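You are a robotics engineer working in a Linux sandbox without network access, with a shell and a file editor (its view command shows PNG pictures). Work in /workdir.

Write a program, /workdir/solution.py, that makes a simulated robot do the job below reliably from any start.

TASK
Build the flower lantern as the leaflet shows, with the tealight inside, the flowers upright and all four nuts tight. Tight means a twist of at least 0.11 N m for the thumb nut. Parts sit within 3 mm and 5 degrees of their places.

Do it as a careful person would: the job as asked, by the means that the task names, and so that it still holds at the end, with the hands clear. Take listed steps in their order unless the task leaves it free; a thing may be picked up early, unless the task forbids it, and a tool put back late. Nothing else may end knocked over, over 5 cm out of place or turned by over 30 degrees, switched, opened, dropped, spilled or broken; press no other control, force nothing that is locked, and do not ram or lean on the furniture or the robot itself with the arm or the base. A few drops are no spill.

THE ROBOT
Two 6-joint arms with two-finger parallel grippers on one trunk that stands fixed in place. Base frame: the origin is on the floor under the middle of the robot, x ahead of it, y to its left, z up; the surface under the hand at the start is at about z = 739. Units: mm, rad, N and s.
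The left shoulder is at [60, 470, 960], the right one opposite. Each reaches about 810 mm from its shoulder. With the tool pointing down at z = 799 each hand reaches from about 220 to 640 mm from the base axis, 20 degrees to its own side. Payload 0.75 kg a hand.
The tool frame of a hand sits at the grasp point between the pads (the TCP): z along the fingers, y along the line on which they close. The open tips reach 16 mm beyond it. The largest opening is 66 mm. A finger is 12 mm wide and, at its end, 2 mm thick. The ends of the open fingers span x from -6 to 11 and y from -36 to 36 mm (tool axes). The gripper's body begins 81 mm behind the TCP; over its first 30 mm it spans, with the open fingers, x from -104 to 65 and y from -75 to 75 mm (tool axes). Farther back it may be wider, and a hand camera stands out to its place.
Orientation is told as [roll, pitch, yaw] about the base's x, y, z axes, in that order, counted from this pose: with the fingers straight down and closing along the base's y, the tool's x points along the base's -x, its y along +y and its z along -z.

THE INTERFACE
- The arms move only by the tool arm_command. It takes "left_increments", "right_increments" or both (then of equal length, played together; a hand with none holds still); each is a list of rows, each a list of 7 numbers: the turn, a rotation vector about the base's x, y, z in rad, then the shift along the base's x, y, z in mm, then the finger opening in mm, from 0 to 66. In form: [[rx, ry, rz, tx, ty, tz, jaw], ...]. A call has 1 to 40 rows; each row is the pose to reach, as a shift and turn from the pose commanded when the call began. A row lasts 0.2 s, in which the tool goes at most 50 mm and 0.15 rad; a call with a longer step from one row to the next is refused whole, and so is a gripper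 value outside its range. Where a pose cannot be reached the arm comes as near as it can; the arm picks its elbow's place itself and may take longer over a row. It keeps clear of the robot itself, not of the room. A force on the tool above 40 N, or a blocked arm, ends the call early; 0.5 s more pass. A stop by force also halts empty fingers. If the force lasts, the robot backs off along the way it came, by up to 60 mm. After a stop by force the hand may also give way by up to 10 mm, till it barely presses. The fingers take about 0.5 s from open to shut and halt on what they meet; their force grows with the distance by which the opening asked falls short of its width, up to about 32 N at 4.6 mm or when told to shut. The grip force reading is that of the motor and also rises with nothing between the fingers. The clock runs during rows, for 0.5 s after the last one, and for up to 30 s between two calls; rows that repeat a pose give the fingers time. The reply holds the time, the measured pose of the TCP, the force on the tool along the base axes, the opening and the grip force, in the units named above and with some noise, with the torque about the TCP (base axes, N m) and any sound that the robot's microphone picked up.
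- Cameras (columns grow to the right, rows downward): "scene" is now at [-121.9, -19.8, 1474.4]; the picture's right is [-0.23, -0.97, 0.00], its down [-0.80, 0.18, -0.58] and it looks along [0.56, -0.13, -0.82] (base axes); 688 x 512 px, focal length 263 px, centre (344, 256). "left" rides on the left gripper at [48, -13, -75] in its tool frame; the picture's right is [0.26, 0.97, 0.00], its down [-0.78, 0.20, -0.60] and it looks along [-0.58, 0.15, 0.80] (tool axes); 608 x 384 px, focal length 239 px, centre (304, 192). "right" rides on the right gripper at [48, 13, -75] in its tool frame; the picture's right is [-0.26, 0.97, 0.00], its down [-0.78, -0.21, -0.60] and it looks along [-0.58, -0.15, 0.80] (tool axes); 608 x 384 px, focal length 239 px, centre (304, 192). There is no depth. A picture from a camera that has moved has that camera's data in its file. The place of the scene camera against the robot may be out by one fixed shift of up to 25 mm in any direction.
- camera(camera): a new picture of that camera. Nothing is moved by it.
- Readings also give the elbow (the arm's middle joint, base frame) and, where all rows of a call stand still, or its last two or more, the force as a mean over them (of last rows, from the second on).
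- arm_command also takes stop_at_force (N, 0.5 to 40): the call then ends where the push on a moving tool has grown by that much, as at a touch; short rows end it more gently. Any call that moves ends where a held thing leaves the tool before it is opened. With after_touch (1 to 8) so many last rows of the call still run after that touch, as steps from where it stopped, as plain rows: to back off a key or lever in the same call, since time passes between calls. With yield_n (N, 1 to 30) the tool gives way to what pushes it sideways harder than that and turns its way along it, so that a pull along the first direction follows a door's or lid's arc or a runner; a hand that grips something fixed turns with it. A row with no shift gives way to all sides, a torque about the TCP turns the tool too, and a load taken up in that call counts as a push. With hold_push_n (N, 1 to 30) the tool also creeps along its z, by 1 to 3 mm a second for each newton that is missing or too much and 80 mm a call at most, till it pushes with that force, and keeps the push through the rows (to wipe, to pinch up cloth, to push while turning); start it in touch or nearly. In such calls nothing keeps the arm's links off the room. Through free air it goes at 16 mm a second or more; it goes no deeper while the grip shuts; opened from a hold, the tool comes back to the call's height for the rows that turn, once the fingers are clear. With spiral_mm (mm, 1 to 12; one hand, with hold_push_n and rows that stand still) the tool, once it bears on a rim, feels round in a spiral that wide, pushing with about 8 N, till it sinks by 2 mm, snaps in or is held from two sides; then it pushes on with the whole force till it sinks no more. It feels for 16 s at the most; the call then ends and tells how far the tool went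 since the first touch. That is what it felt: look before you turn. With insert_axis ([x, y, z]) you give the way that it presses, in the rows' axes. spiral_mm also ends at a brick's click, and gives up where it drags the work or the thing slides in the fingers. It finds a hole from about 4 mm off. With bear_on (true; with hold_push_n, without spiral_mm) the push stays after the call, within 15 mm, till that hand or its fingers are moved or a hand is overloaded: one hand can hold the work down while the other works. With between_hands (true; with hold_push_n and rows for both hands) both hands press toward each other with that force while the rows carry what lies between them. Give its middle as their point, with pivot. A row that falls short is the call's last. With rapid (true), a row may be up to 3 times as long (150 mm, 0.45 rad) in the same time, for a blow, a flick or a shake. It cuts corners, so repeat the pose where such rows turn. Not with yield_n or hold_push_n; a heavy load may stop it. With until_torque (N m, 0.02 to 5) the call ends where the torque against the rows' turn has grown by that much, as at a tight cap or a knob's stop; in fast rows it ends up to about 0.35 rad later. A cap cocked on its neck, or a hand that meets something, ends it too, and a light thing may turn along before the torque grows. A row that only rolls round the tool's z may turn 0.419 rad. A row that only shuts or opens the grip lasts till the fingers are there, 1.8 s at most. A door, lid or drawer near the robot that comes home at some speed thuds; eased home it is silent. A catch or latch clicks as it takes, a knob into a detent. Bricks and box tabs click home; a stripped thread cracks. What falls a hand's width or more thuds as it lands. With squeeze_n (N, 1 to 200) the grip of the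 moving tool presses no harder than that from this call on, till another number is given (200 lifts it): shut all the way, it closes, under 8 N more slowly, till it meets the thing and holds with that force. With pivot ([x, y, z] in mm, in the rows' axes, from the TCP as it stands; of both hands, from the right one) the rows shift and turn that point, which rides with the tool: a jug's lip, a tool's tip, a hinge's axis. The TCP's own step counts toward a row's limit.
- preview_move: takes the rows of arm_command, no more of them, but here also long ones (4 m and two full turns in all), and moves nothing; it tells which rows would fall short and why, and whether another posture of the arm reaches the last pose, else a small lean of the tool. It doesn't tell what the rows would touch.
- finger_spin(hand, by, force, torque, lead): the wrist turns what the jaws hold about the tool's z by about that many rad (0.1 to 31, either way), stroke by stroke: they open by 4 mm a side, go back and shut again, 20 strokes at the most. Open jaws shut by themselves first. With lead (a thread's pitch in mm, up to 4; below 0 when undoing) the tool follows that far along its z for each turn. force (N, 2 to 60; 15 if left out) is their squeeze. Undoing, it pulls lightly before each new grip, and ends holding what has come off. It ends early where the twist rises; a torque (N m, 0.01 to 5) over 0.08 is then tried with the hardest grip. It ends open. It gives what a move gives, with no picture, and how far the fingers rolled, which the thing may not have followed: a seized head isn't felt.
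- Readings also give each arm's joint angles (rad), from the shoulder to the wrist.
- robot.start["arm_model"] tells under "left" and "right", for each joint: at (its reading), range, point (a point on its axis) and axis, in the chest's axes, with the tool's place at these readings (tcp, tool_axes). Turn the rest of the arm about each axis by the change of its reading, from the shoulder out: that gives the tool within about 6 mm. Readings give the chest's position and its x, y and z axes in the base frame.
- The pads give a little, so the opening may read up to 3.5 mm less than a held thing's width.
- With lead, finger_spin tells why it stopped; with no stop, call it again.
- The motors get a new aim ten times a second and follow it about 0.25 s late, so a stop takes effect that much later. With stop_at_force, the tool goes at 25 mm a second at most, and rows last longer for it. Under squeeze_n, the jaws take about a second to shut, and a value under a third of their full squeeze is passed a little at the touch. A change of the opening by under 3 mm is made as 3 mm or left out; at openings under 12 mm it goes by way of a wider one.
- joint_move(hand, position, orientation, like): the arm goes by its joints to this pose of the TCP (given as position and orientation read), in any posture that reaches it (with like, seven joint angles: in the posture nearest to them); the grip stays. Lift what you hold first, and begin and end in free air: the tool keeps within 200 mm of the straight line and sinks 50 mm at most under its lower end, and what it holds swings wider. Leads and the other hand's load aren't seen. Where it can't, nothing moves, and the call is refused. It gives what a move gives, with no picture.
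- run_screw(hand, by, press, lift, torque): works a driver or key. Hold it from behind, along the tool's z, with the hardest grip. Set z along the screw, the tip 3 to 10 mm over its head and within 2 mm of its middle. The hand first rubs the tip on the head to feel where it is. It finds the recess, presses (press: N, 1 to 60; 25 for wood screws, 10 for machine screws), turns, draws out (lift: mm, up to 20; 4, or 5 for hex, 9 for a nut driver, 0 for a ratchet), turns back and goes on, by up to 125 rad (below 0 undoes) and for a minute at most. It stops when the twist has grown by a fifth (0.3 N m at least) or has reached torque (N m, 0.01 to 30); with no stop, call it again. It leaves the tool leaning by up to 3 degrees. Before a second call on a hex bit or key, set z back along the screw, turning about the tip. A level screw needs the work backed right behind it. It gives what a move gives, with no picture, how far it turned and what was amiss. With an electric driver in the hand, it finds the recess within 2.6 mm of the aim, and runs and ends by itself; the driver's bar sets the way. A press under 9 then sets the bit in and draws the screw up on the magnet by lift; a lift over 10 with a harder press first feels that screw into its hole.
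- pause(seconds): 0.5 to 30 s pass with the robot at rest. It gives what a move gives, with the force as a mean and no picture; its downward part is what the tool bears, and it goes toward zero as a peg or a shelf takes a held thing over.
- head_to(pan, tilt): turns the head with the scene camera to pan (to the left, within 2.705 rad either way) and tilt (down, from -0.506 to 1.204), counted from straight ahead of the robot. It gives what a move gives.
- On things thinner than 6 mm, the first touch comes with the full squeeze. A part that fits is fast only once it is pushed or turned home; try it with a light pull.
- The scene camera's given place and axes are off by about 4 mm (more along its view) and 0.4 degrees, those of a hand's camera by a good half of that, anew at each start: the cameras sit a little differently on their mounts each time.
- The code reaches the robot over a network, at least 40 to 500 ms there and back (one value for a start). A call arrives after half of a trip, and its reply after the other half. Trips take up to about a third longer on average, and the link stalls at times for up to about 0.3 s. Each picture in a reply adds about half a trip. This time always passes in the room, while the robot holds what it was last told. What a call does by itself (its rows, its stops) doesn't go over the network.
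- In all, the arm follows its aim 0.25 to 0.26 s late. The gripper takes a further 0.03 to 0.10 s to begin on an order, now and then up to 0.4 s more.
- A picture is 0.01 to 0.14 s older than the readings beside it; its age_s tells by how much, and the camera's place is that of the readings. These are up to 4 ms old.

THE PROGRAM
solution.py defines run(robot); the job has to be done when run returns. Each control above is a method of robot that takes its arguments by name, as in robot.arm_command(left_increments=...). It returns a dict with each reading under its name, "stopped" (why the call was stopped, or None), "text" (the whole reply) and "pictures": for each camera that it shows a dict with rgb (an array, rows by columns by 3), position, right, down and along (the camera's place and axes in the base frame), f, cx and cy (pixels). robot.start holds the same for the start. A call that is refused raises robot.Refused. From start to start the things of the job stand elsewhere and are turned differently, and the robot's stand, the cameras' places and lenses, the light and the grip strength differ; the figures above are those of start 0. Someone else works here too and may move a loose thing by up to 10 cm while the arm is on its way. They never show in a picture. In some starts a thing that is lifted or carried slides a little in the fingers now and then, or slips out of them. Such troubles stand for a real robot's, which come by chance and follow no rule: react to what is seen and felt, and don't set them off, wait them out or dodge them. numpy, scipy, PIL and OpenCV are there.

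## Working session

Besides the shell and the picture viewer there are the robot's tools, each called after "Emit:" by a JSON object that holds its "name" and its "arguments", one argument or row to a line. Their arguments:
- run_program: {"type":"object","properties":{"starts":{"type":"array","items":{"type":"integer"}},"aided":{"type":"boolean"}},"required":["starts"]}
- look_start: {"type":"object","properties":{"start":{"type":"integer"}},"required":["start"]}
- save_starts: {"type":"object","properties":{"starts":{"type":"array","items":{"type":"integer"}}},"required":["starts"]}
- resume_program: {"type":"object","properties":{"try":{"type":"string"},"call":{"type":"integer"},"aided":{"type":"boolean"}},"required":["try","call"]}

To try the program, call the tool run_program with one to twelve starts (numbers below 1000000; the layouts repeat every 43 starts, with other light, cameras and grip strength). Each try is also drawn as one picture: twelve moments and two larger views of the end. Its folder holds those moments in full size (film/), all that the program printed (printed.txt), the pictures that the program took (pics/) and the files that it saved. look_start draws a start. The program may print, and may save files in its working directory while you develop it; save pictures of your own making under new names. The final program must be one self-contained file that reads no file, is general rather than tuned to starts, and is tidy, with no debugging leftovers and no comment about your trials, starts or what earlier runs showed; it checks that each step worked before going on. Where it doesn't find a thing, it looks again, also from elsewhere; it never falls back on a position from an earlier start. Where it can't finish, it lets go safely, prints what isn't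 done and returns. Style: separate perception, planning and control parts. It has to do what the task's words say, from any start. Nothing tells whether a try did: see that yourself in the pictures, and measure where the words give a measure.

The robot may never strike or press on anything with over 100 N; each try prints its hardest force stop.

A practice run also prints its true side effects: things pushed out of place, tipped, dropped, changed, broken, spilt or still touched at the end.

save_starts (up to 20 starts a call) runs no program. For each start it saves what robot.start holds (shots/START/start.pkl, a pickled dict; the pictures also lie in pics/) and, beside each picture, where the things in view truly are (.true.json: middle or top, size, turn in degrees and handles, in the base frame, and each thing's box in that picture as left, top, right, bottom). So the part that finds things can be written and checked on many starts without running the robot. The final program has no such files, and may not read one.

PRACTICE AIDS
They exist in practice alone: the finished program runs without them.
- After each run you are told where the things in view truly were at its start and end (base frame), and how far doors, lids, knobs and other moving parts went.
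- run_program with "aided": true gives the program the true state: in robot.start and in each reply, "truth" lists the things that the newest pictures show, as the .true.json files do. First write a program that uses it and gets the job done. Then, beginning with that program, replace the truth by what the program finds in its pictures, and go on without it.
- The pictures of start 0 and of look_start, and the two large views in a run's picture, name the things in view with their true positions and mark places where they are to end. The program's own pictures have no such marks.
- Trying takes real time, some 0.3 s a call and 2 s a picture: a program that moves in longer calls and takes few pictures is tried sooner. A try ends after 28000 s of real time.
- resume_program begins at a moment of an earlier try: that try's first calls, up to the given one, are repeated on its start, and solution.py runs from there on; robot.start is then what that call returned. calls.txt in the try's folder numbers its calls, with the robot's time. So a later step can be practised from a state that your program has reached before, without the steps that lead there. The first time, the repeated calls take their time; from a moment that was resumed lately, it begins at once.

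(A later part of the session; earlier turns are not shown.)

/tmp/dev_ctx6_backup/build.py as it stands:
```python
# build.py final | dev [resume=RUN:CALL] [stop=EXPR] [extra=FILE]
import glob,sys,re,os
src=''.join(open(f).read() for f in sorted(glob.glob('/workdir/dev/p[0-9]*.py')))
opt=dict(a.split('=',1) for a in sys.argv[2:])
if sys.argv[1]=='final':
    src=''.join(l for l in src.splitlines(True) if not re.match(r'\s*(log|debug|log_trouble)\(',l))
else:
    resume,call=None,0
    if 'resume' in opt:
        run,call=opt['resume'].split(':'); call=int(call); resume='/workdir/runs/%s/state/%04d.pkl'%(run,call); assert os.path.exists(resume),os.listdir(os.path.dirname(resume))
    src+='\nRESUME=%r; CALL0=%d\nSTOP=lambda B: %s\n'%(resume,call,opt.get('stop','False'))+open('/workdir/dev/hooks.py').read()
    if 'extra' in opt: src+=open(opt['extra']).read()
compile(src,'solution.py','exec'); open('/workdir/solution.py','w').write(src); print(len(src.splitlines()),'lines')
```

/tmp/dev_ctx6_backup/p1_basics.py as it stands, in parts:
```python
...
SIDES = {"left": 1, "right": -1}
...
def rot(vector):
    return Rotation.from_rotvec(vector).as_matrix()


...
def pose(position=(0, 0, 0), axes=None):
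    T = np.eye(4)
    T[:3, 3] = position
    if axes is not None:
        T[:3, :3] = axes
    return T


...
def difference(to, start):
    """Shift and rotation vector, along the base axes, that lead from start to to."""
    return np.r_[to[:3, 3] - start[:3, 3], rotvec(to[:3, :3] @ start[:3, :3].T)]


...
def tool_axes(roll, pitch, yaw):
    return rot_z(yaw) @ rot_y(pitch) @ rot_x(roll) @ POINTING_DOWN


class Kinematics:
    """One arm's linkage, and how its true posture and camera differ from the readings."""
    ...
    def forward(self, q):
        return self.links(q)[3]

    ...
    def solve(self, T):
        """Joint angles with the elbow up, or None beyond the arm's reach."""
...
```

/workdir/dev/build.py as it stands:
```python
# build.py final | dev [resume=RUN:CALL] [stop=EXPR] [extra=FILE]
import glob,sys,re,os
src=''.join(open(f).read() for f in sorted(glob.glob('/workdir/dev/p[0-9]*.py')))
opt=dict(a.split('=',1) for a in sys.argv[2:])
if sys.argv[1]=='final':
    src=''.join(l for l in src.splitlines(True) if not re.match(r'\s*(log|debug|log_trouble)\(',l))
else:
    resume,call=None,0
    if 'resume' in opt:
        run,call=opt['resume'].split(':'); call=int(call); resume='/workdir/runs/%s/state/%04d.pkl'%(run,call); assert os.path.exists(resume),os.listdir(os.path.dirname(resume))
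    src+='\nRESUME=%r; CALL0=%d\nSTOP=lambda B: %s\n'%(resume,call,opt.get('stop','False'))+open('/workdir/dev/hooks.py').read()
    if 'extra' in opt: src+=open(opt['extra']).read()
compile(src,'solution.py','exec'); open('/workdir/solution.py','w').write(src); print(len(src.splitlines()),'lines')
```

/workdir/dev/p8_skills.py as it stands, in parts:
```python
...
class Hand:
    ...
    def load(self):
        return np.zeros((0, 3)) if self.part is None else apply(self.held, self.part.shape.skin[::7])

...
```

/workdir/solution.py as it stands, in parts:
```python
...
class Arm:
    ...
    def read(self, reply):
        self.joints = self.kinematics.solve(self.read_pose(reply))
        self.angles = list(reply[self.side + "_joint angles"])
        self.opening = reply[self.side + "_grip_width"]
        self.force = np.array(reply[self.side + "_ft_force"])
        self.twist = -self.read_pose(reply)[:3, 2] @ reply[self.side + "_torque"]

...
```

```bash
cd /workdir; cat dev/p4_fit.py; cat dev/p2_shapes.py; cat dev/lg.sh dev/offl.py dev/dm.py
```

```text
# ======================================================================================
# Perception: fitting a shape to the edges in pictures
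# ======================================================================================

HUE_STRESSED = 2 * np.eye(3) - np.ones((3, 3)) / 3  # so that shadows count for less


def spread_of(shift, turn):
    """Covariance of a pose from the deviations along and about the three axes."""
    return np.diag(np.r_[np.broadcast_to(shift, 3), np.broadcast_to(turn, 3)] ** 2.0)


def carried(spread, lever):
    """The covariance of a pose whose origin lies by lever from that of the given one."""
    transfer = np.eye(6)
    transfer[:3, 3:] = np.cross(np.eye(3), lever).T
    return transfer @ spread @ transfer.T


class Fit:
    """A fitted pose and its covariance; support is the share of the expected edges that was
    found, and seen is their length in pixels."""

    def __init__(self, T, spread, support=0.0, seen=0.0):
        self.pose, self.spread, self.support, self.seen = T, spread, support, seen


def sample(image, pixels, interpolation=cv2.INTER_LINEAR):
    pixels = pixels.astype(np.float32)
    return cv2.remap(image, pixels[..., 0], pixels[..., 1], interpolation, borderMode=cv2.BORDER_REPLICATE)


def expected_edges(shape, T, view, others, held):
    """Where the view should show edges of the shape at T (in the tool's frame if it is held):
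    pixels, normals, colours, whether they are outline, lengths, and slopes by a step of T."""
    frame = view.tool if held else np.eye(4)
    world = frame @ T
    eye = apply(inverse(world), view.eye)
    points, along, outward, colours = shape.outline(eye)
    pixels, depth = view.project(apply(world, points))
    keep = (depth > 30) & (sample(view.free, pixels[None], cv2.INTER_NEAREST)[0] > 0)
    keep[keep] = ~shape.hides(points[keep], eye)
    for other in others:
        if keep.any():
            into = inverse(other.pose)
            keep[keep] = ~other.shape.hides(apply(into @ world, points[keep]), apply(into, view.eye))
    points, along, outward, colours, pixels, depth = (a[keep] for a in (points, along, outward, colours, pixels, depth))
    way = view.project(apply(world, points + along))[0] - pixels
    normals = unit(way) @ [[0, 1], [-1, 0]]
    aside = ((view.project(apply(world, points + outward))[0] - pixels) * normals).sum(1)
    normals[aside < 0] *= -1
    slant = -(normals * (pixels - view.centre)).sum(1) / view.f
    by_shift = np.c_[normals, slant] * (view.f / depth)[:, None] @ view.camera[:3, :3].T @ frame[:3, :3]
    slopes = np.c_[by_shift, np.cross(points @ T[:3, :3].T, by_shift)]
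    return pixels, normals, colours, outward.any(1), np.linalg.norm(way, axis=1) * shape.spacing, slopes


def edges_across(view, pixels, normals, colours, is_outline, reach, count):
    """Offsets and strengths of the likeliest edges along each normal."""
    offsets = np.arange(-reach - 1.5, reach + 1.6, 0.5)
    places = pixels[:, None] + offsets[:, None] * normals[:, None]
    along = (normals @ [[0, 1], [-1, 0]])[:, None]
    image = view.rgb.astype(np.float32)
    profile = sum(sample(image, places + k * along, cv2.INTER_CUBIC) for k in (-0.9, 0, 0.9)) / 3
    change = np.linalg.norm((profile[:, 2:] - profile[:, :-2]) @ HUE_STRESSED, axis=2)
    own = np.zeros(places.shape[:2])
    for colour in np.unique(colours):
        own[colours == colour] = sample(view.colours[colour], places[colours == colour]) / 255
    before, here, after = change[:, 1:-3], change[:, 2:-2], change[:, 3:-1]
    contrast = here / (profile[:, 3:-3].mean(2) + 25)
    inner, outer = own[:, :-6], own[:, 6:]
    plain = (colours == COLOURS.index("any"))[:, None]
    suits = np.where(is_outline[:, None], inner * (1 - 0.5 * outer * ~plain), 0.6 * np.maximum(inner, outer))
    strengths = contrast ** 2 / (contrast ** 2 + 0.15 ** 2) * (0.1 + 0.9 * suits) * ((here >= before) & (here > after))
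    strengths *= sample(view.free, places[:, 3:-3], cv2.INTER_NEAREST)
    peaks = offsets[3:-3] + 0.25 * (before - after) / np.minimum(before - 2 * here + after, -1e-6)
    best = np.argsort(-strengths, axis=1)[:, :count]
    return np.take_along_axis(peaks, best, 1), np.take_along_axis(strengths, best, 1)


def group_edges(members, T, view, others, held):
    """expected_edges of several parts whose poses are given in the frame T."""
    placed, rows = [Part(member.shape, T @ member.pose) for member in members], []
    for part in placed:
        *row, slopes = expected_edges(part.shape, part.pose, view, [*others, *(p for p in placed if p is not part)], held)
        slopes[:, 3:] += np.cross(part.pose[:3, 3] - T[:3, 3], slopes[:, :3])
        rows.append((*row, slopes))
    return [np.concatenate(column) for column in zip(*rows)]


def fit_shape(shape, guess, spread, views, others=(), held=False, riders=()):
    """The pose near the guess at which the edges of the shape, and of the parts that ride on it,
    lie best on those in the views.

    A seventh unknown, by how many pixels outlines seem too wide, is fitted along.
    """
    members = [Part(shape, np.eye(4)), *riders]
    prior = np.zeros((7, 7))
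    prior[:6, :6], prior[6, 6] = spread + 1e-10 * np.eye(6), 0.2 ** 2
    firmness, T = np.linalg.inv(prior), guess
    for wide in (True, False, False):
        rows = []
        for view in views:
            pixels, normals, colours, is_outline, lengths, slopes = group_edges(members, T, view, others, held)
            if len(pixels) >= 8:
                doubt = np.sqrt(np.percentile((slopes @ spread * slopes).sum(1), 90))
                reach = np.clip(round(2.5 * doubt), 3, 28) if wide else 3
                lengths = np.minimum(lengths, 3.0)
                rows.append((np.c_[slopes, is_outline], lengths, lengths / max(6.0, lengths.sum() / 80), np.full(len(pixels), reach),
                             *edges_across(view, pixels, normals, colours, is_outline, reach, 5 if wide else 3)))
        if not rows:
            return Fit(guess, spread)
        slopes, lengths, weights, reach, peaks, strengths = (np.concatenate(column) for column in zip(*rows))
        back = np.r_[difference(guess, T), 0]
        steps, blurs = np.zeros((1, 7)), (0.9, 0.7, 0.6, 0.6)

        def matches(blur):
            misses = peaks.astype(np.float32) - (steps @ slopes.T).astype(np.float32)[..., None]
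            return strengths.astype(np.float32) * np.exp(-0.5 * np.minimum((misses / np.float32(blur)) ** 2, 50))

        def best(blur, count):
            gain = np.log1p(matches(blur).max(2) / 0.2) @ weights
            return steps[np.argsort(0.5 * ((steps - back) @ firmness * (steps - back)).sum(1) - gain)[:count]]

        if wide:
            blur = max(1.0, np.median(reach) / 6)
            draws = np.random.default_rng(0).normal(size=(int(np.clip(4e5 / len(peaks), 60, 40 * np.median(reach))), 7))
            steps = np.vstack([steps, 1.2 * draws @ np.linalg.cholesky(prior).T])
            steps, blurs = best(blur, 10), np.geomspace(blur, 0.7, 8)
        for blur in blurs:
            shares = matches(blur)
            shares = shares / (shares.sum(2, keepdims=True) + 0.15) * (weights / (0.6 * blur) ** 2)[:, None]
            normal = (slopes.T * shares.sum(2)[:, None]) @ slopes + firmness
            steps = np.linalg.solve(normal, ((shares * peaks).sum(2) @ slopes + firmness @ back)[..., None])[..., 0]
        steps = best(0.7, 1)
        T = moved(T, steps[0, :6])
    found = np.minimum(matches(0.8)[0].max(1) / 0.4, 1)
    counts = lengths * (0.4 + 0.6 * slopes[:, 6])
    return Fit(T, np.linalg.inv(normal[0])[:6, :6], found @ counts / counts.sum(), lengths.sum())


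def fit_held(shape, held, view, pivoted=False):
    """Fits a part in the tool's frame; between the pads it may have slid down, or turned if it was pushed."""
    pads = np.array([2.0, 0.0, 8.0])
    down = unit(-view.tool[2, :3] * [1, 0, 1])
    spread = spread_of([0.5, 0.3, 0.5], [0.004, 0.03 if pivoted else 0.003 if shape is NUT else 0.015, 0.004 if shape is PANE else 0.02])
    spread[:3, :3] += 2.5 ** 2 * np.outer(down, down)
    best = None
    for turn, slide in itertools.product((0, -0.1, 0.1, -0.2, 0.2) if pivoted else (0,), (0, 6, 12)):
        guess = pose(pads + slide * down, rot_y(turn)) @ pose(-pads) @ held
        fit = fit_shape(shape, guess, carried(spread, guess[:3, 3] - pads), [view], held=True)
        if best is None or fit.support > best.support + 0.08:
            best = fit
        if best.support > 0.9:
            break
    return best


# ======================================================================================
# The shapes of the kit's parts and of the gripper
# ======================================================================================

COLOURS = ("brown", "pink", "reddish", "gold", "white", "tan", "flame", "any")


def convex(corners):
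    """The planes of the convex body round the corners; inside, plane @ (x, y, z, 1) < 0."""
    return np.unique(ConvexHull(corners).equations.round(6), axis=0)


def box(xs, ys, zs):
    return np.array(list(itertools.product(xs, ys, zs)), float)


def ring_directions(count):
    angles = np.arange(count) * 2 * np.pi / count
    return np.c_[np.cos(angles), np.sin(angles), np.zeros(count)]


def outside_by(planes, points):
    return (points @ planes[:, :3].T + planes[:, 3]).max(-1)


def line(a, b, spacing):
    count = max(1, round(np.linalg.norm(np.subtract(b, a)) / spacing))
    return np.add(a, (np.arange(count)[:, None] + 0.5) / count * np.subtract(b, a))


class Shape:
    """A rigid thing made of blocks and drums; its origin is the middle of its underside."""

    def __init__(self, name, colour, spacing, turns):
        self.name, self.colour, self.spacing = name, colour, spacing
        self.turns = turns          # how many turns about z leave it the same; 0 for a round thing
        self.solids, self.drums = [], []
        self.edges = np.zeros((0, 13))  # point, direction, the normals of the two faces, colour
        self.skin = np.zeros((0, 3))

    def add_edge(self, points, direction, face, other_face, colour=None):
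        columns = np.broadcast_arrays(points, direction, face, other_face)
        index = np.full((len(points), 1), COLOURS.index(colour or self.colour))
        self.edges = np.vstack([self.edges, np.hstack([*columns, index])])

    def block(self, size, foot=(0, 0, 0)):
        half, axes = np.array(size) / 2, np.eye(3)
        middle = foot + UP * half
        self.solids.append(convex(middle + half * box(*[(-1, 1)] * 3)))
        for i, s, t in itertools.product(range(3), (-1, 1), (-1, 1)):
            along, face, other = axes[i], s * axes[i - 1], t * axes[i - 2]
            ends = [middle + half * (face + other + end * along) for end in (-1, 1)]
            self.add_edge(line(*ends, self.spacing), along, face, other)
        ticks = [np.linspace(-h, h, int(h / 2.5) + 2) for h in half]
        points = box(*ticks)
        self.skin = np.vstack([self.skin, middle + points[(abs(points) == half).any(1)]])
        return self

    def circle(self, radius, middle, face, outward=1, colour=None):
        out = ring_directions(max(12, round(2 * np.pi * radius / min(self.spacing, 2.0))))
        self.add_edge(middle + radius * out, np.cross(UP, out), face, outward * out if outward else face, colour)
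        return self

    def drum(self, radius, height, foot=(0, 0, 0), colour=None, rims=True, solid=True):
        foot, out = np.array(foot, float), ring_directions(16)
        ends = foot, foot + UP * height
        if solid:
            self.solids.append(convex(np.vstack([end + radius * out for end in ends])))
        if rims:
            self.circle(radius, ends[0], -UP, colour=colour).circle(radius, ends[1], UP, colour=colour)
        self.drums.append((line(*ends, self.spacing), radius, COLOURS.index(colour or self.colour)))
        out = ring_directions(int(radius * 1.3) + 3)
        levels = np.linspace(*ends, int(height / 4) + 2)
        self.skin = np.vstack([self.skin, (levels[:, None] + radius * out).reshape(-1, 3)])
        return self

    def square(self, side, middle):
        for out in ring_directions(4):
            along = np.cross(UP, out)
            ends = [middle + side / 2 * (out + end * along) for end in (-1, 1)]
            self.add_edge(line(*ends, self.spacing), along, UP, UP)
        return self

    def finish(self):
        """Leaves out the edges at which its pieces join."""
        points, across = self.edges[:, :3], 0.2 * (self.edges[:, 6:9] - self.edges[:, 9:12])
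        joined = np.zeros(len(points), bool)
        for planes, sign in itertools.product(self.solids, (-1, 1)):
            joined |= outside_by(planes, points + sign * across) < -0.01
        self.edges = self.edges[~joined]
        low, high = self.skin.min(0), self.skin.max(0)
        self.height, self.middle = high[2], (low + high) / 2
        self.radius = np.linalg.norm(self.skin[:, :2], axis=1).max()
        self.bound = np.linalg.norm(self.skin - self.middle, axis=1).max()
        return self

    def outline(self, eye):
        """The edges that face the eye: points, directions, outward directions (zero within
        the outline) and colours."""
        e = self.edges
        facing = [((eye - e[:, :3]) * e[:, k:k + 3]).sum(1) > 0 for k in (6, 9)]
        outward = (e[:, 6:9] + e[:, 9:12]) * (facing[0] != facing[1])[:, None]
        rows = [np.hstack([e[:, :6], outward, e[:, 12:]])[facing[0] | facing[1]]]
        for middles, radius, colour in self.drums:
            toward = (eye - middles[0]) * [1, 1, 0]
            if np.linalg.norm(toward) > 1.5 * radius:
                for sign in (-1, 1):
                    out = rot_z(sign * np.arccos(radius / np.linalg.norm(toward))) @ unit(toward)
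                    rows.append(np.hstack([middles + radius * out, np.tile([*UP, *out, colour], (len(middles), 1))]))
        rows = np.vstack(rows)
        return rows[:, :3], rows[:, 3:6], rows[:, 6:9], rows[:, 9].astype(int)

    def hides(self, points, eye):
        """Which points the shape hides from the eye, both in its own frame."""
        hidden = np.zeros(len(points), bool)
        ways = eye - points
        nearest = np.clip(((self.middle - points) * ways).sum(1) / (ways ** 2).sum(1), 0, 1)
        near = np.linalg.norm(points + nearest[:, None] * ways - self.middle, axis=1) < self.bound
        if near.any():
            for planes in self.solids:
                rate = ways[near] @ planes[:, :3].T + 1e-9
                meets = -(points[near] @ planes[:, :3].T + planes[:, 3] + 0.3) / rate
                enters = np.where(rate < 0, meets, 0).max(1, initial=0)
                hidden[near] |= enters < np.where(rate > 0, meets, 1).min(1, initial=1)
        return hidden


ROD_PLACES = 40.0 * np.array([[1, 1, 0], [-1, 1, 0], [-1, -1, 0], [1, -1, 0]])
BASE_SIDE, BASE_TOP, POCKET_FLOOR, RING_TOP = 120.0, 20.0, 14.0, 28.0
ROD_WIDTH, ROD_TOP = 4.8, 119.0
POST_WIDTH, POST_HEIGHT = 18.0, 92.0
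PANE_WIDTH, PANE_THICKNESS, PANE_HEIGHT = 68.0, 4.0, 85.0
ROOF_SIDE, ROOF_PLATE, KNOB_RADIUS = 112.0, 5.0, 15.0
NUT_RADIUS, NUT_HEIGHT = 10.0, 11.5
TEALIGHT_RADIUS, TEALIGHT_HEIGHT = 19.0, 19.5
BOARD_SIZE = np.array([300.0, 640.0, 11.0])


def base_shape():
    shape = Shape("base", "brown", 3.0, 4).block((BASE_SIDE, BASE_SIDE, BASE_TOP))
    shape.drum(22.4, RING_TOP - BASE_TOP, UP * BASE_TOP, "gold", rims=False, solid=False)
    shape.circle(22.5, UP * (RING_TOP - 1), UP, 1, "gold").circle(19.9, UP * (RING_TOP - 1), UP, -1, "gold")
    for place in ROD_PLACES:
        shape.square(20.5, place + UP * BASE_TOP)
        shape.drum(ROD_WIDTH / 2, ROD_TOP - 12 - BASE_TOP, place + UP * BASE_TOP, "any", rims=False)
        shape.drum(ROD_WIDTH / 2, 12, place + UP * (ROD_TOP - 12), "any")
    return shape.finish()


def post_shape():
    shape = Shape("post", "brown", 2.0, 4).block((11, 11, POST_HEIGHT))
    for place in ROD_PLACES:
        shape.block((6.5, 6.5, POST_HEIGHT), np.sign(place) * (POST_WIDTH - 6.6) / 2)
    return shape.circle(3.0, UP * POST_HEIGHT, UP, 0, "any").circle(3.0, 0 * UP, -UP, 0, "any").finish()


def roof_shape():
    shape = Shape("roof", "brown", 3.0, 4).block((ROOF_SIDE, ROOF_SIDE, ROOF_PLATE))
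    for place in ROD_PLACES:
        shape.circle(3.6, place + UP * ROOF_PLATE, UP, 0, "any")
    shape.drum(KNOB_RADIUS, 24, UP * 9, rims=False).circle(18, UP * ROOF_PLATE, UP, 0)
    return shape.drum(18, 1, UP * 34).drum(8, 7, UP * 35, rims=False).finish()


def nut_shape():
    shape = Shape("nut", "gold", 1.5, 0).drum(NUT_RADIUS, NUT_HEIGHT - 1.2, 0.6 * UP)
    for level, face in ((0, -UP), (NUT_HEIGHT, UP)):
        shape.circle(2.75, UP * level, face, 0, "any").circle(NUT_RADIUS - 0.6, UP * level, face, 0)
    return shape.finish()


def tealight_shape():
    shape = Shape("tealight", "white", 2.0, 0).drum(TEALIGHT_RADIUS, TEALIGHT_HEIGHT)
    return shape.drum(3.5, 12, UP * (TEALIGHT_HEIGHT + 3), "flame", rims=False).finish()


BASE, POST, ROOF, NUT, TEALIGHT = base_shape(), post_shape(), roof_shape(), nut_shape(), tealight_shape()
PANE = Shape("pane", "reddish", 1.0, 2).block((PANE_WIDTH, PANE_THICKNESS, PANE_HEIGHT)).finish()
BOARD = Shape("board", "tan", 8.0, 2).block(BOARD_SIZE).finish()


@functools.lru_cache
def symmetries(shape, upright=False):
    """The poses at which a shape looks as it does at the origin."""
    count = shape.turns or 24
    turns = [standing(0, 0, 0, k * 2 * np.pi / count) for k in range(count)]
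    if shape in (POST, NUT) and not upright:
        turns += [pose(UP * shape.height, rot_x(np.pi)) @ turn for turn in turns]
    return np.array(turns)


# Cuts through a finger: z, the two ends in x, and its inner and outer face from the pad's plane.
FINGER_CUTS = ((16, -1, 6, 0, 2), (0, -8, 11, 1, 11), (-20, -16, 17, 2, 19), (-48, -29, 27, 5, 24), (-75, -22, 22, 5, 24))
FINGERTIP = 16.0
FULL_OPENING = 66.0


def finger_corners(opening, sign):
    return np.vstack([box((x0, x1), sign * (opening / 2 + np.array([inner, outer])), (z,))
                      for z, x0, x1, inner, outer in FINGER_CUTS])
# lg.sh RUN from to [grep -v pattern]
awk -v a=$2 -v b=$3 '$1>=a && $1<=b' /workdir/runs/$1/log.txt | grep -v "^.\{10\}        true" | grep -v "  \(nut\|roof\|post\|pane\|tealight\) 0\.[0-9][0-9] (" | grep -v "${4:-zzzz}" | sed 's/<run_path>.Trouble: //; s/  */ /g; s/\[ /[/g; s/\. / /g' | cut -c1-${W:-125}
# offline access to a dev run: state, views
exec(open('/workdir/dev/lib.py').read())
import json,re
SHAPES={s.name:s for s in (BASE,POST,ROOF,NUT,TEALIGHT,PANE,RACK,BOARD)}
class Run:
    def __init__(s,run):
        s.dir='/workdir/runs/'+run; s.calls=pickle.load(open(s.dir+'/calls.pkl','rb')); s.states=sorted(int(f[:4]) for f in os.listdir(s.dir+'/state'))
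        S=s.state(s.states[0]); s.K={}
        for k,a in S['arms'].items(): K=s.K[k]=Kinematics((60,470*SIDES[k],960),a['mount']); K.errors,K.stand=a['errors'],a['stand']; K.balance=a['balance']
        s.pics={int(os.path.basename(f).split('_')[0]):f for f in glob.glob(s.dir+'/pics/*.json') if 'true' not in f and 'scene' not in f}
        s.cams=[int(l.split()[0]) for l in open(s.dir+'/calls.txt') if l.split()[-1]=='camera']
        s.pics=sorted((json.load(open(f)).get('time_s',int(os.path.basename(f).split('_')[0])),os.path.getmtime(f),f) for f in glob.glob(s.dir+'/pics/*.json') if 'true' not in f and not os.path.basename(f).startswith('000_'))
        s.cams=s.cams[len(s.cams)-len(s.pics):]; s.byc=dict(zip(s.cams,[p[2] for p in s.pics]))
    def state(s,n): return pickle.load(open(s.dir+'/state/%04d.pkl'%max(k for k in s.states if k<=n),'rb'))
    def bench(s,n):
        S=s.state(n); b=Bench(); b.board=S['board']
        def P(d): p=Part(SHAPES[d['shape']],d['pose']); vars(p).update(d,shape=p.shape); return p
        b.parts=[P(d) for d in S['parts']]; b.base=b.parts[0]; b.racks=[P(d) for d in S['racks']]; return b
    def view(s,n):
        f=s.byc[n]; side='left' if 'left' in os.path.basename(f) else 'right'
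        p=json.load(open(f)); p['rgb']=cv2.imread(f[:-4]+'png')[...,::-1].copy()
        r=[c for c in s.calls if c[0]<n]; v=View(p,side,s.K[side],r[-1][3][side+'_grip_width'] if r else 66); v.balance=s.K[side].balance; v.n=n; return v
    def views(s,a,b): return [s.view(n) for n in s.cams if a<=n<=b]
def crop(v,c,r=45,size=400,text=None):
    p,d=v.project(np.array(c,float)); rp=r*v.f/d; s=size/2/rp; M=np.array([[s,0,size/2-p[0]*s],[0,s,size/2-p[1]*s]])
    im=cv2.warpAffine(v.rgb[...,::-1].copy(),M,(size,size),flags=cv2.INTER_CUBIC); im=((im/255.)**0.6*255).astype(np.uint8)
    cv2.putText(im,text or str(v.n),(4,16),0,0.55,(0,255,255),2); return im
# dm.py RUN first last [name] : montage of debug crops
import sys,glob; sys.path.insert(0,'/workdir/dev')
from mont import mont
r,a,b=sys.argv[1],int(sys.argv[2]),int(sys.argv[3]); n=sys.argv[4] if len(sys.argv)>4 else ''
F=[f for f in sorted(glob.glob('/workdir/runs/%s/dbg/*%s*.jpg'%(r,n))) if a<=int(f.split('/')[-1][:4])<=b]
import cv2
mont([cv2.imread(f) for f in F[:20]],'/tmp/m.png',min(5,len(F))); print(len(F))
```

```bash
cd /workdir; cat > /tmp/body.py <<'E'
import pickle,glob,re,numpy as np
for d in sorted(glob.glob('runs/03*_start*')):
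    try: C=pickle.load(open(d+'/calls.pkl','rb'))
    except Exception as e: continue
    k=0
    for n,name,kw,rep in C:
        t=rep.get('text','')
        if 'out of reach' in t or 'short' in t or 'body' in t:
            k+=1
            if k<=2:
                side='left' if 'left_increments' in kw or kw.get('hand')=='left' else 'right'
                print(d,n,name,side,rep[side+'_position'],rep[side+'_orientation'],rep[side+'_joint angles'], rep[side+'_elbow']); print('   ',t[:520].replace('\n',' | '))
    if k: print(d,k)
E
python3 /tmp/body.py; cat runs/031_start43/printed.txt | head; python3 -c "
import pickle;s=pickle.load(open('/workdir/shots/0/start.pkl','rb'));print(s.keys());print(s['arm_model'])"
```

```text
runs/031_start43 63 arm_command right [195.4, -58.7, 853.3] [-0.175, 0.229, 2.601] [1.377, 0.379, 0.0, 1.801, -0.349, 0.902, -1.033] [91.9, -306.9, 1217.1]
    t: 118.5 | left_position: [256.9, 440.8, 1000.6] | left_orientation: [0.003, -0.005, 0.0] | left_ft_force: [0.2, 0.5, -0.6] | left_torque: [-0.02, 0.01, 0.0] | left_grip_width: 66.1 | left_grasp_force: 0.1 | left_joint angles: [0.152, -0.522, 0.0, 2.258, -0.003, 1.401, 0.152] | left_elbow: [-36.9, 484.9, 1250.0] | right_position: [195.4, -58.7, 853.3] | right_orientation: [-0.175, 0.229, 2.601] | right_ft_force: [0.0, 0.8, 2.0] | right_torque: [-0.15, 0.02, -0.03] | right_grip_width: 56.0 | right_grasp_force: 0.0 | right_joint angles: [1.377, 0
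runs/031_start43 65 arm_command right [200.1, -59.3, 842.1] [-0.178, 0.244, 2.595] [1.374, 0.405, 0.0, 1.808, -0.38, 0.878, -1.007] [93.9, -300.9, 1211.9]
    t: 120.3 | left_position: [256.9, 440.8, 1000.6] | left_orientation: [0.003, -0.005, 0.0] | left_ft_force: [1.7, -0.4, 1.1] | left_torque: [0.01, -0.02, 0.05] | left_grip_width: 66.1 | left_grasp_force: 0.1 | left_joint angles: [0.152, -0.522, 0.0, 2.258, -0.003, 1.401, 0.152] | left_elbow: [-36.9, 484.9, 1250.0] | right_position: [200.1, -59.3, 842.1] | right_orientation: [-0.178, 0.244, 2.595] | right_ft_force: [-0.4, 1.9, 2.3] | right_torque: [-0.13, 0.03, -0.05] | right_grip_width: 56.0 | right_grasp_force: 0.0 | right_joint angles: [1.374,
runs/031_start43 7
runs/031_start66 512 arm_command right [162.5, -107.2, 854.7] [0.014, -0.826, -0.025] [1.691, 0.386, 0.0, 2.035, -0.953, 1.105, 2.33] [40.0, -302.9, 1215.9]
    t: 681.7 | left_position: [264.7, 438.4, 1003.0] | left_orientation: [-0.028, -0.026, -0.024] | left_ft_force: [0.2, -0.3, -0.5] | left_torque: [0.01, 0.0, 0.02] | left_grip_width: 41.0 | left_grasp_force: 0.0 | left_joint angles: [0.129, -0.511, 0.0, 2.243, 0.026, 1.381, 0.098] | left_elbow: [-33.8, 481.8, 1251.1] | right_position: [162.5, -107.2, 854.7] | right_orientation: [0.014, -0.826, -0.025] | right_ft_force: [-0.6, 1.5, 1.0] | right_torque: [-0.09, -0.07, -0.11] | right_grip_width: 33.4 | right_grasp_force: 0.0 | right_joint angles: [1
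runs/031_start66 1
Trouble: the grip missed the tealight.
Trouble: row 1 steps farther than a row can; nothing moved.
Trouble: row 1 steps farther than a row can; nothing moved.
Trouble: row 1 steps farther than a row can; nothing moved.
Trouble: row 1 steps farther than a row can; nothing moved.
Not done: 1 x tealight not built in, 4 x post not built in, 4 x pane not built in, 1 x roof not built in, 4 x nut not built in.
calls 83 sim 135 real 226 cpu 25
dict_keys(['stopped', 'text', 't', 'left_position', 'left_orientation', 'left_ft_force', 'left_torque', 'left_grip_width', 'left_grasp_force', 'left_joint angles', 'left_elbow', 'right_position', 'right_orientation', 'right_ft_force', 'right_torque', 'right_grip_width', 'right_grasp_force', 'right_joint angles', 'right_elbow', 'chest position', 'chest axes', 'head pan, tilt', 'pictures', 'arm_model'])
{'left': {'at': [0.90181, 0.27646, 0.0, 1.3563, -0.00052, 1.52455, 0.90076], 'range': [[-3.05433, 3.05433], [-1.81514, 1.22173], [0.0, 0.0], [0.03491, 3.10669], [-3.05433, 3.05433], [-1.8326, 2.19911], [-3.05433, 3.05433]], 'point': [[60.0, 470.0, -48.0], [60.0, 470.0, 0.0], [60.0, 470.0, 0.0], [146.3, 360.8, 272.4], [270.1, 204.2, 260.0], [332.0, 125.9, 253.8], [331.0, 127.3, 149.0]], 'axis': [[0.0, 0.0, -1.0], [0.7845, 0.6202, 0.0], [0.0, 0.0, 0.0], [0.7845, 0.6202, 0.0], [-0.619, 0.783, 0.0619], [0.7845, 0.6201, 0.0006], [0.0093, -0.0126, 0.9999]], 'slides': [False, False, False, False, False, False, False], 'tcp': [330.2, 128.5, 54.1], 'tool_axes': [[-1.0, 0.0003, 0.0085], [0.0004, 0.9999, 0.0126], [-0.0085, 0.0126, -0.9999]]}, 'right': {'at': [0.89134, 0.22061, 0.0, 1.32994, 0.00175, 1.60117, 0.8889], 'range': [[-3.05433, 3.05433], [-1.81514, 1.22173], [0.0, 0.0], [0.03491, 3.10669], [-3.05433, 3.05433], [-1.8326, 2.19911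], [-3.05433, 3.05433]], 'point': [[60.0, -470.0, -48.1], [60.0, -470.0, 0.0], [60.0, -470.0, 0.0], [137.8, -373.7, 279.7], [263.4, -218.2, 283.7], [326.2, -140.4, 285.8], [325.4, -141.1, 181.0]], 'axis': [[0.0, 0.0, 1.0], [-0.7779, 0.6284, 0.0], [0.0, 0.0, 0.0], [-0.7779, 0.6284, 0.0], [0.6282, 0.7778, 0.0202], [-0.7779, 0.6283, 0.0018], [-0.0078, -0.0068, -0.9999]], 'slides': [False, False, False, False, False, False, False], 'tcp': [324.8, -141.8, 86.0], 'tool_axes': [[-1.0, -0.0017, 0.007], [-0.0017, 1.0, -0.0068], [-0.007, -0.0068, -1.0]]}}
```

```bash
cd /workdir; cat > /tmp/body.py <<'E'
import pickle,glob,re,numpy as np
for d in ['runs/031_start43','runs/031_start66']:
    C=pickle.load(open(d+'/calls.pkl','rb'))
    for n,name,kw,rep in C:
        t=rep.get('text','')
        if 'out of reach' in t:
            side='left' if 'left_increments' in kw or kw.get('hand')=='left' else 'right'
            print(d[-7:],n,rep[side+'_position'],rep[side+'_orientation'],rep['stopped'], list(rep.keys())[-4:])
            print('    ',[l for l in t.split('\n') if 'out of reach' in l][0][:400])
E
python3 /tmp/body.py; cat start0/pics/000_scene.json | head -30
```

```text
start43 63 [195.4, -58.7, 853.3] [-0.175, 0.229, 2.601] None ["right joints allow a turn about the tool's z of", 'chest position', 'chest axes', 'head pan, tilt']
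     right hand out of reach, approached as far as the arm can: row 23 (row 23: the arm would meet the robot's body; short by 31.0 mm and 0.0 rad)
start43 65 [200.1, -59.3, 842.1] [-0.178, 0.244, 2.595] None ["right joints allow a turn about the tool's z of", 'chest position', 'chest axes', 'head pan, tilt']
     right hand out of reach, approached as far as the arm can: row 4 (row 4: the arm would meet the robot's body; short by 9.0 mm and 0.0 rad)
start43 66 [202.9, -60.6, 840.4] [-0.175, 0.25, 2.599] None ["right joints allow a turn about the tool's z of", 'chest position', 'chest axes', 'head pan, tilt']
     right hand out of reach, approached as far as the arm can: row 7 (row 7: the arm would meet the robot's body; short by 4.0 mm and 0.0 rad)
start43 67 [202.9, -60.9, 839.2] [-0.175, 0.25, 2.599] None ["right joints allow a turn about the tool's z of", 'chest position', 'chest axes', 'head pan, tilt']
     right hand out of reach, approached as far as the arm can: row 1 (row 1: the arm would meet the robot's body; short by 14.0 mm and 0.0 rad)
start43 68 [202.9, -61.1, 838.9] [-0.175, 0.25, 2.599] None ["right joints allow a turn about the tool's z of", 'chest position', 'chest axes', 'head pan, tilt']
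     right hand out of reach, approached as far as the arm can: row 1 (row 1: the arm would meet the robot's body; short by 14.0 mm and 0.017 rad)
start43 69 [202.9, -61.6, 838.6] [-0.173, 0.25, 2.599] None ["right joints allow a turn about the tool's z of", 'chest position', 'chest axes', 'head pan, tilt']
     right hand out of reach, approached as far as the arm can: row 1 (row 1: the arm would meet the robot's body; short by 15.0 mm and 0.017 rad)
start43 70 [202.9, -61.8, 838.4] [-0.173, 0.25, 2.599] None ["right joints allow a turn about the tool's z of", 'chest position', 'chest axes', 'head pan, tilt']
     right hand out of reach, approached as far as the arm can: row 1 (row 1: the arm would meet the robot's body; short by 15.0 mm and 0.017 rad)
start66 512 [162.5, -107.2, 854.7] [0.014, -0.826, -0.025] None ["right joints allow a turn about the tool's z of", 'chest position', 'chest axes', 'head pan, tilt']
     right hand out of reach, approached as far as the arm can: row 19 (row 19: the arm would meet the robot's body; short by 33.0 mm and 0.0 rad)
{"position": [-121.9, -19.8, 1474.4], "right": [-0.2258, -0.9742, 0.0], "down": [-0.7964, 0.1846, -0.5758], "along": [0.561, -0.13, -0.8176], "f": 263.1, "cx": 344.0, "cy": 256.0, "age_s": 0.097}
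```

View /workdir/start0/pics/000_scene.png

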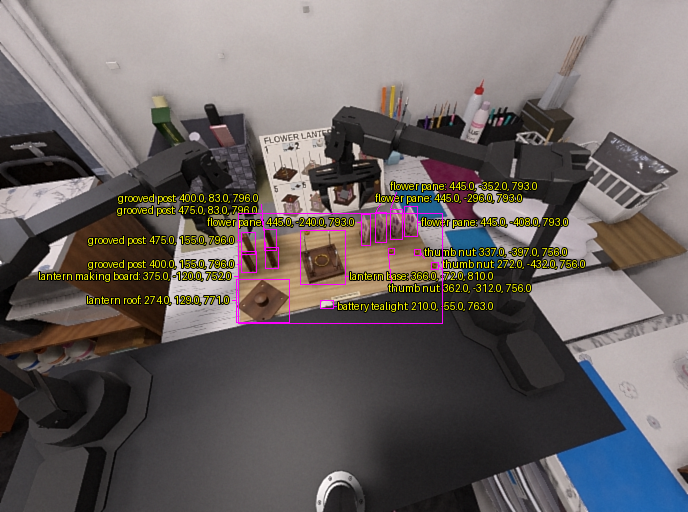

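```bash
cd /workdir
cat dev/p1_basics.py > solution.py; cat >> solution.py <<'E'

import pickle, re
def run(robot):
    rng=np.random.default_rng(0); out=[]
    for k in range(420):
        side='right' if k%2 else 'left'; sg=SIDES[side]
        K=Kinematics((60,470*sg,960),np.eye(4))
        S=pose(robot.start[side+'_position'],tool_axes(*robot.start[side+'_orientation']))
        while True:
            x,y=rng.uniform(170,300),rng.uniform(-60,440)*sg
            lean=rng.choice([0,0,0.2,0.4,0.6,0.9]); a=rng.uniform(0,6.283); yaw=rng.uniform(-3.14,3.14)
            R=rot(lean*np.array([np.cos(a),np.sin(a),0]))@tool_axes(0,0,yaw)
            A,B=pose((x,y,900),R),pose((x,y,750),R)
            qa,qb=K.solve(A),K.solve(B)
            ok=lambda q: q is not None and q[1]<1.15 and abs(q[3])<2 and 0.3<q[4]<2 and abs(q[5])<2.6 and q[2]<2.8
            if ok(qa) and ok(qb): break
        q0=K.solve(S); M=[K.forward(q0+(qa-q0)*f) for f in (0.33,0.66)]
        rows=[[*map(float,difference(T,S)[3:]),*map(float,difference(T,S)[:3]),float(rng.choice([30,56]) if False else 40)] for T in (*M,A,B)]
        try: r=robot.preview_move(**{side+'_increments':rows}); t=r['text']
        except robot.Refused as e: t='REFUSED '+str(e)
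        out.append((side,B,qb,t))
        if k<3: print(t[:600])
    pickle.dump(out,open('probe.pkl','wb'))
E
```

```text
(no output)
```

Emit:
{"name": "run_program", "arguments": {
  "starts": [0],
  "aided": true
}}

```text
start 0: the program ran to its end; ended at 124 s after 420 calls; force stops 0; side effects: none; picture: runs/032_start0/film.png
truly, at the start (base frame, mm): lantern base middle [366.0, -72.0, 810.0], turned -86.0 degrees; battery tealight middle [210.0, -55.0, 763.0], turned 157.0 degrees; lantern roof middle [274.0, 129.0, 771.0], turned -47.0 degrees; grooved post middle [475.0, 155.0, 796.0], turned -90.0 degrees; flower pane middle [445.0, -240.0, 793.0], turned 0.0 degrees; grooved post middle [475.0, 83.0, 796.0], turned -90.0 degrees; flower pane middle [445.0, -296.0, 793.0], turned 0.0 degrees; grooved post middle [400.0, 155.0, 796.0], turned -90.0 degrees; flower pane middle [445.0, -352.0, 793.0], turned 0.0 degrees; grooved post middle [400.0, 83.0, 796.0], turned -90.0 degrees; flower pane middle [445.0, -408.0, 793.0], turned 0.0 degrees; thumb nut middle [362.0, -312.0, 756.0], turned -13.0 degrees; thumb nut middle [512.0, -44.0, 757.0], turned 56.0 degrees; thumb nut middle [337.0, -397.0, 756.0], turned 170.0 degrees; thumb nut middle [272.0, -432.0, 756.0], turned -141.0 degrees; lantern making board middle [375.0, -120.0, 752.0], turned -90.0 degrees
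truly, at the end (base frame, mm): lantern base middle [366.0, -72.0, 810.0], turned -86.0 degrees; battery tealight middle [210.0, -55.0, 763.0], turned 157.0 degrees; lantern roof middle [274.0, 129.0, 771.0], turned -47.0 degrees; grooved post middle [475.0, 155.0, 796.0], turned -90.0 degrees; flower pane middle [445.0, -240.0, 793.0], turned 0.0 degrees; grooved post middle [475.0, 83.0, 796.0], turned -90.0 degrees; flower pane middle [445.0, -296.0, 793.0], turned 0.0 degrees; grooved post middle [400.0, 155.0, 796.0], turned -90.0 degrees; flower pane middle [445.0, -352.0, 793.0], turned 0.0 degrees; grooved post middle [400.0, 83.0, 796.0], turned -90.0 degrees; flower pane middle [445.0, -408.0, 793.0], turned 0.0 degrees; thumb nut middle [362.0, -312.0, 756.0], turned -13.0 degrees; thumb nut middle [512.0, -44.0, 757.0], turned 56.0 degrees; thumb nut middle [337.0, -397.0, 756.0], turned 170.0 degrees; thumb nut middle [272.0, -432.0, 756.0], turned -141.0 degrees; lantern making board middle [375.0, -120.0, 752.0], turned -90.0 degrees
every row is in reach
every row is in reach
left hand would fall short: row 4 (row 4: the arm would meet the robot's body; short by 91.0 mm and 0.0 rad; no clear posture reaches the last pose from here)
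```

```bash
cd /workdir
python3 dev/build.py dev "stop=SPY.t>1600"
cat > /tmp/deck.py <<'E'
exec(open('/workdir/dev/lib.py').read())
import re,collections
P=pickle.load(open('/workdir/runs/032_start0/probe.pkl','rb'))
c=collections.Counter(re.sub(r'[0-9.]+','N',p[3])[:110] for p in P)
for k,v in c.most_common(): print(v,k)
rows=[]
for side,B,q,t in P:
    m=re.search(r"row 4: the arm would meet the robot's body; short by ([0-9.]+) mm",t)
    lean=np.arccos(-B[2,2])
    if lean<0.01: rows.append((B[0,3],B[1,3],float(m.group(1)) if m else 0, B[0,0], 'row 3' in t))
for r in sorted(rows)[:70]: print(np.round(r,2))
E
python3 /tmp/deck.py
```

```text
2393 lines
189 every row is in reach
106 left hand would fall short: row N (row N: the arm would meet the robot's body; short by N mm and N rad; no cle
83 right hand would fall short: row N (row N: the arm would meet the robot's body; short by N mm and N rad; no cl
18 right hand would fall short: row N, N (row N: joint N at its end (N is at the shoulder); short by N mm and N r
17 left hand would fall short: row N, N (row N: joint N at its end (N is at the shoulder); short by N mm and N ra
4 right hand would fall short: row N, N (row N: the arm would meet the other arm; short by N mm and N rad; anoth
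2 left hand would fall short: row N (row N: the arm would meet the robot's body; short by N mm and N rad; anothe
1 right hand would fall short: row N (row N: the arm would meet the robot's body; short by N mm and N rad; anoth
[170.05 -39.04  91.     0.31   0.  ]
[ 171.57 -181.5    95.      0.8     0.  ]
[ 173.18 -269.13   92.      0.64    0.  ]
[173.23 -43.83  92.     0.28   0.  ]
[ 176.   -164.19   97.     -0.82    0.  ]
[178.12 219.26  95.    -0.86   0.  ]
[ 180.75 -182.28   97.     -0.92    0.  ]
[181.11  18.97   0.     1.     1.  ]
[181.77 225.61  96.    -0.22   0.  ]
[181.91 -22.62  95.    -0.66   0.  ]
[182.06 229.38  95.    -1.     0.  ]
[182.37  13.28  95.    -0.42   0.  ]
[ 183.2  -223.63   96.     -0.23    0.  ]
[184.43  43.22  95.    -0.64   0.  ]
[185.82 -35.06  96.    -0.63   0.  ]
[ 186.29 -169.52   95.     -0.27    0.  ]
[187.12 -57.64  95.    -0.92   0.  ]
[187.59  -3.39  96.    -0.99   0.  ]
[188.49  36.77   0.     1.     1.  ]
[188.53 178.76  92.     0.6    0.  ]
[189.01 -61.5   96.    -0.74   0.  ]
[189.35  -4.87  95.    -0.85   0.  ]
[189.4   16.28  95.     0.77   0.  ]
[189.47 170.7   97.    -0.47   0.  ]
[189.51 177.17  95.    -0.45   0.  ]
[189.58   2.46  64.     1.     0.  ]
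[191.72 137.78  96.    -0.93   0.  ]
[191.94   8.16  96.    -0.97   0.  ]
[ 195.36 -228.84   75.      0.97    0.  ]
[195.65 212.63  96.    -0.63   0.  ]
[ 197.05 -264.95   92.      0.15    0.  ]
[197.27 253.08  91.     0.38   0.  ]
[198.15 117.95  92.    -0.2    0.  ]
[ 199.02 -206.96   92.     -0.11    0.  ]
[199.94 -19.23  96.    -0.65   0.  ]
[202.29  30.85  65.    -0.98   0.  ]
[204.6  209.47   0.     0.91   1.  ]
[205.72  23.15  92.     0.3    0.  ]
[209.27 254.83  41.    -0.98   0.  ]
[210.05  39.1   91.     0.5    0.  ]
[210.18 173.84  40.    -0.99   0.  ]
[211.2  112.65   0.     0.86   1.  ]
[213.14  62.84  34.    -0.99   0.  ]
[213.73 -43.23  55.    -0.92   0.  ]
[215.63 -18.41  59.     0.83   0.  ]
[216.39 224.19  50.     0.88   0.  ]
[217.63 113.31  42.     0.91   0.  ]
[220.3  -86.82  61.    -0.78   0.  ]
[221.14  -0.74  61.     0.66   0.  ]
[221.48  58.31  38.    -0.94   0.  ]
[221.78  87.04  46.    -0.89   0.  ]
[225.82   8.38  61.     0.51   0.  ]
[ 226.19 -196.07   62.      0.19    0.  ]
[226.55 -23.61  63.    -0.48   0.  ]
[ 227.38 -143.16   36.      0.82    0.  ]
[227.67 156.79  63.     0.2    0.  ]
[228.17 106.06   0.     1.     0.  ]
[ 228.36 -158.98   55.      0.6     0.  ]
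[234.66 204.66  48.    -0.1    0.  ]
[235.17 -15.49   9.    -0.94   0.  ]
[ 235.69 -110.78   46.     -0.17    0.  ]
[238.43 -97.62   0.     0.72   0.  ]
[238.59 -51.42   0.    -0.98   0.  ]
[ 238.62 -117.67   35.     -0.45    0.  ]
[239.2  173.69  37.    -0.67   0.  ]
[240.38   3.69   0.     1.     1.  ]
[ 242.03 -344.86   28.     -0.24    0.  ]
[242.43 325.89  14.    -0.56   0.  ]
[242.58 133.65   4.    -0.54   0.  ]
[243.37 182.25   0.     0.86   0.  ]
```

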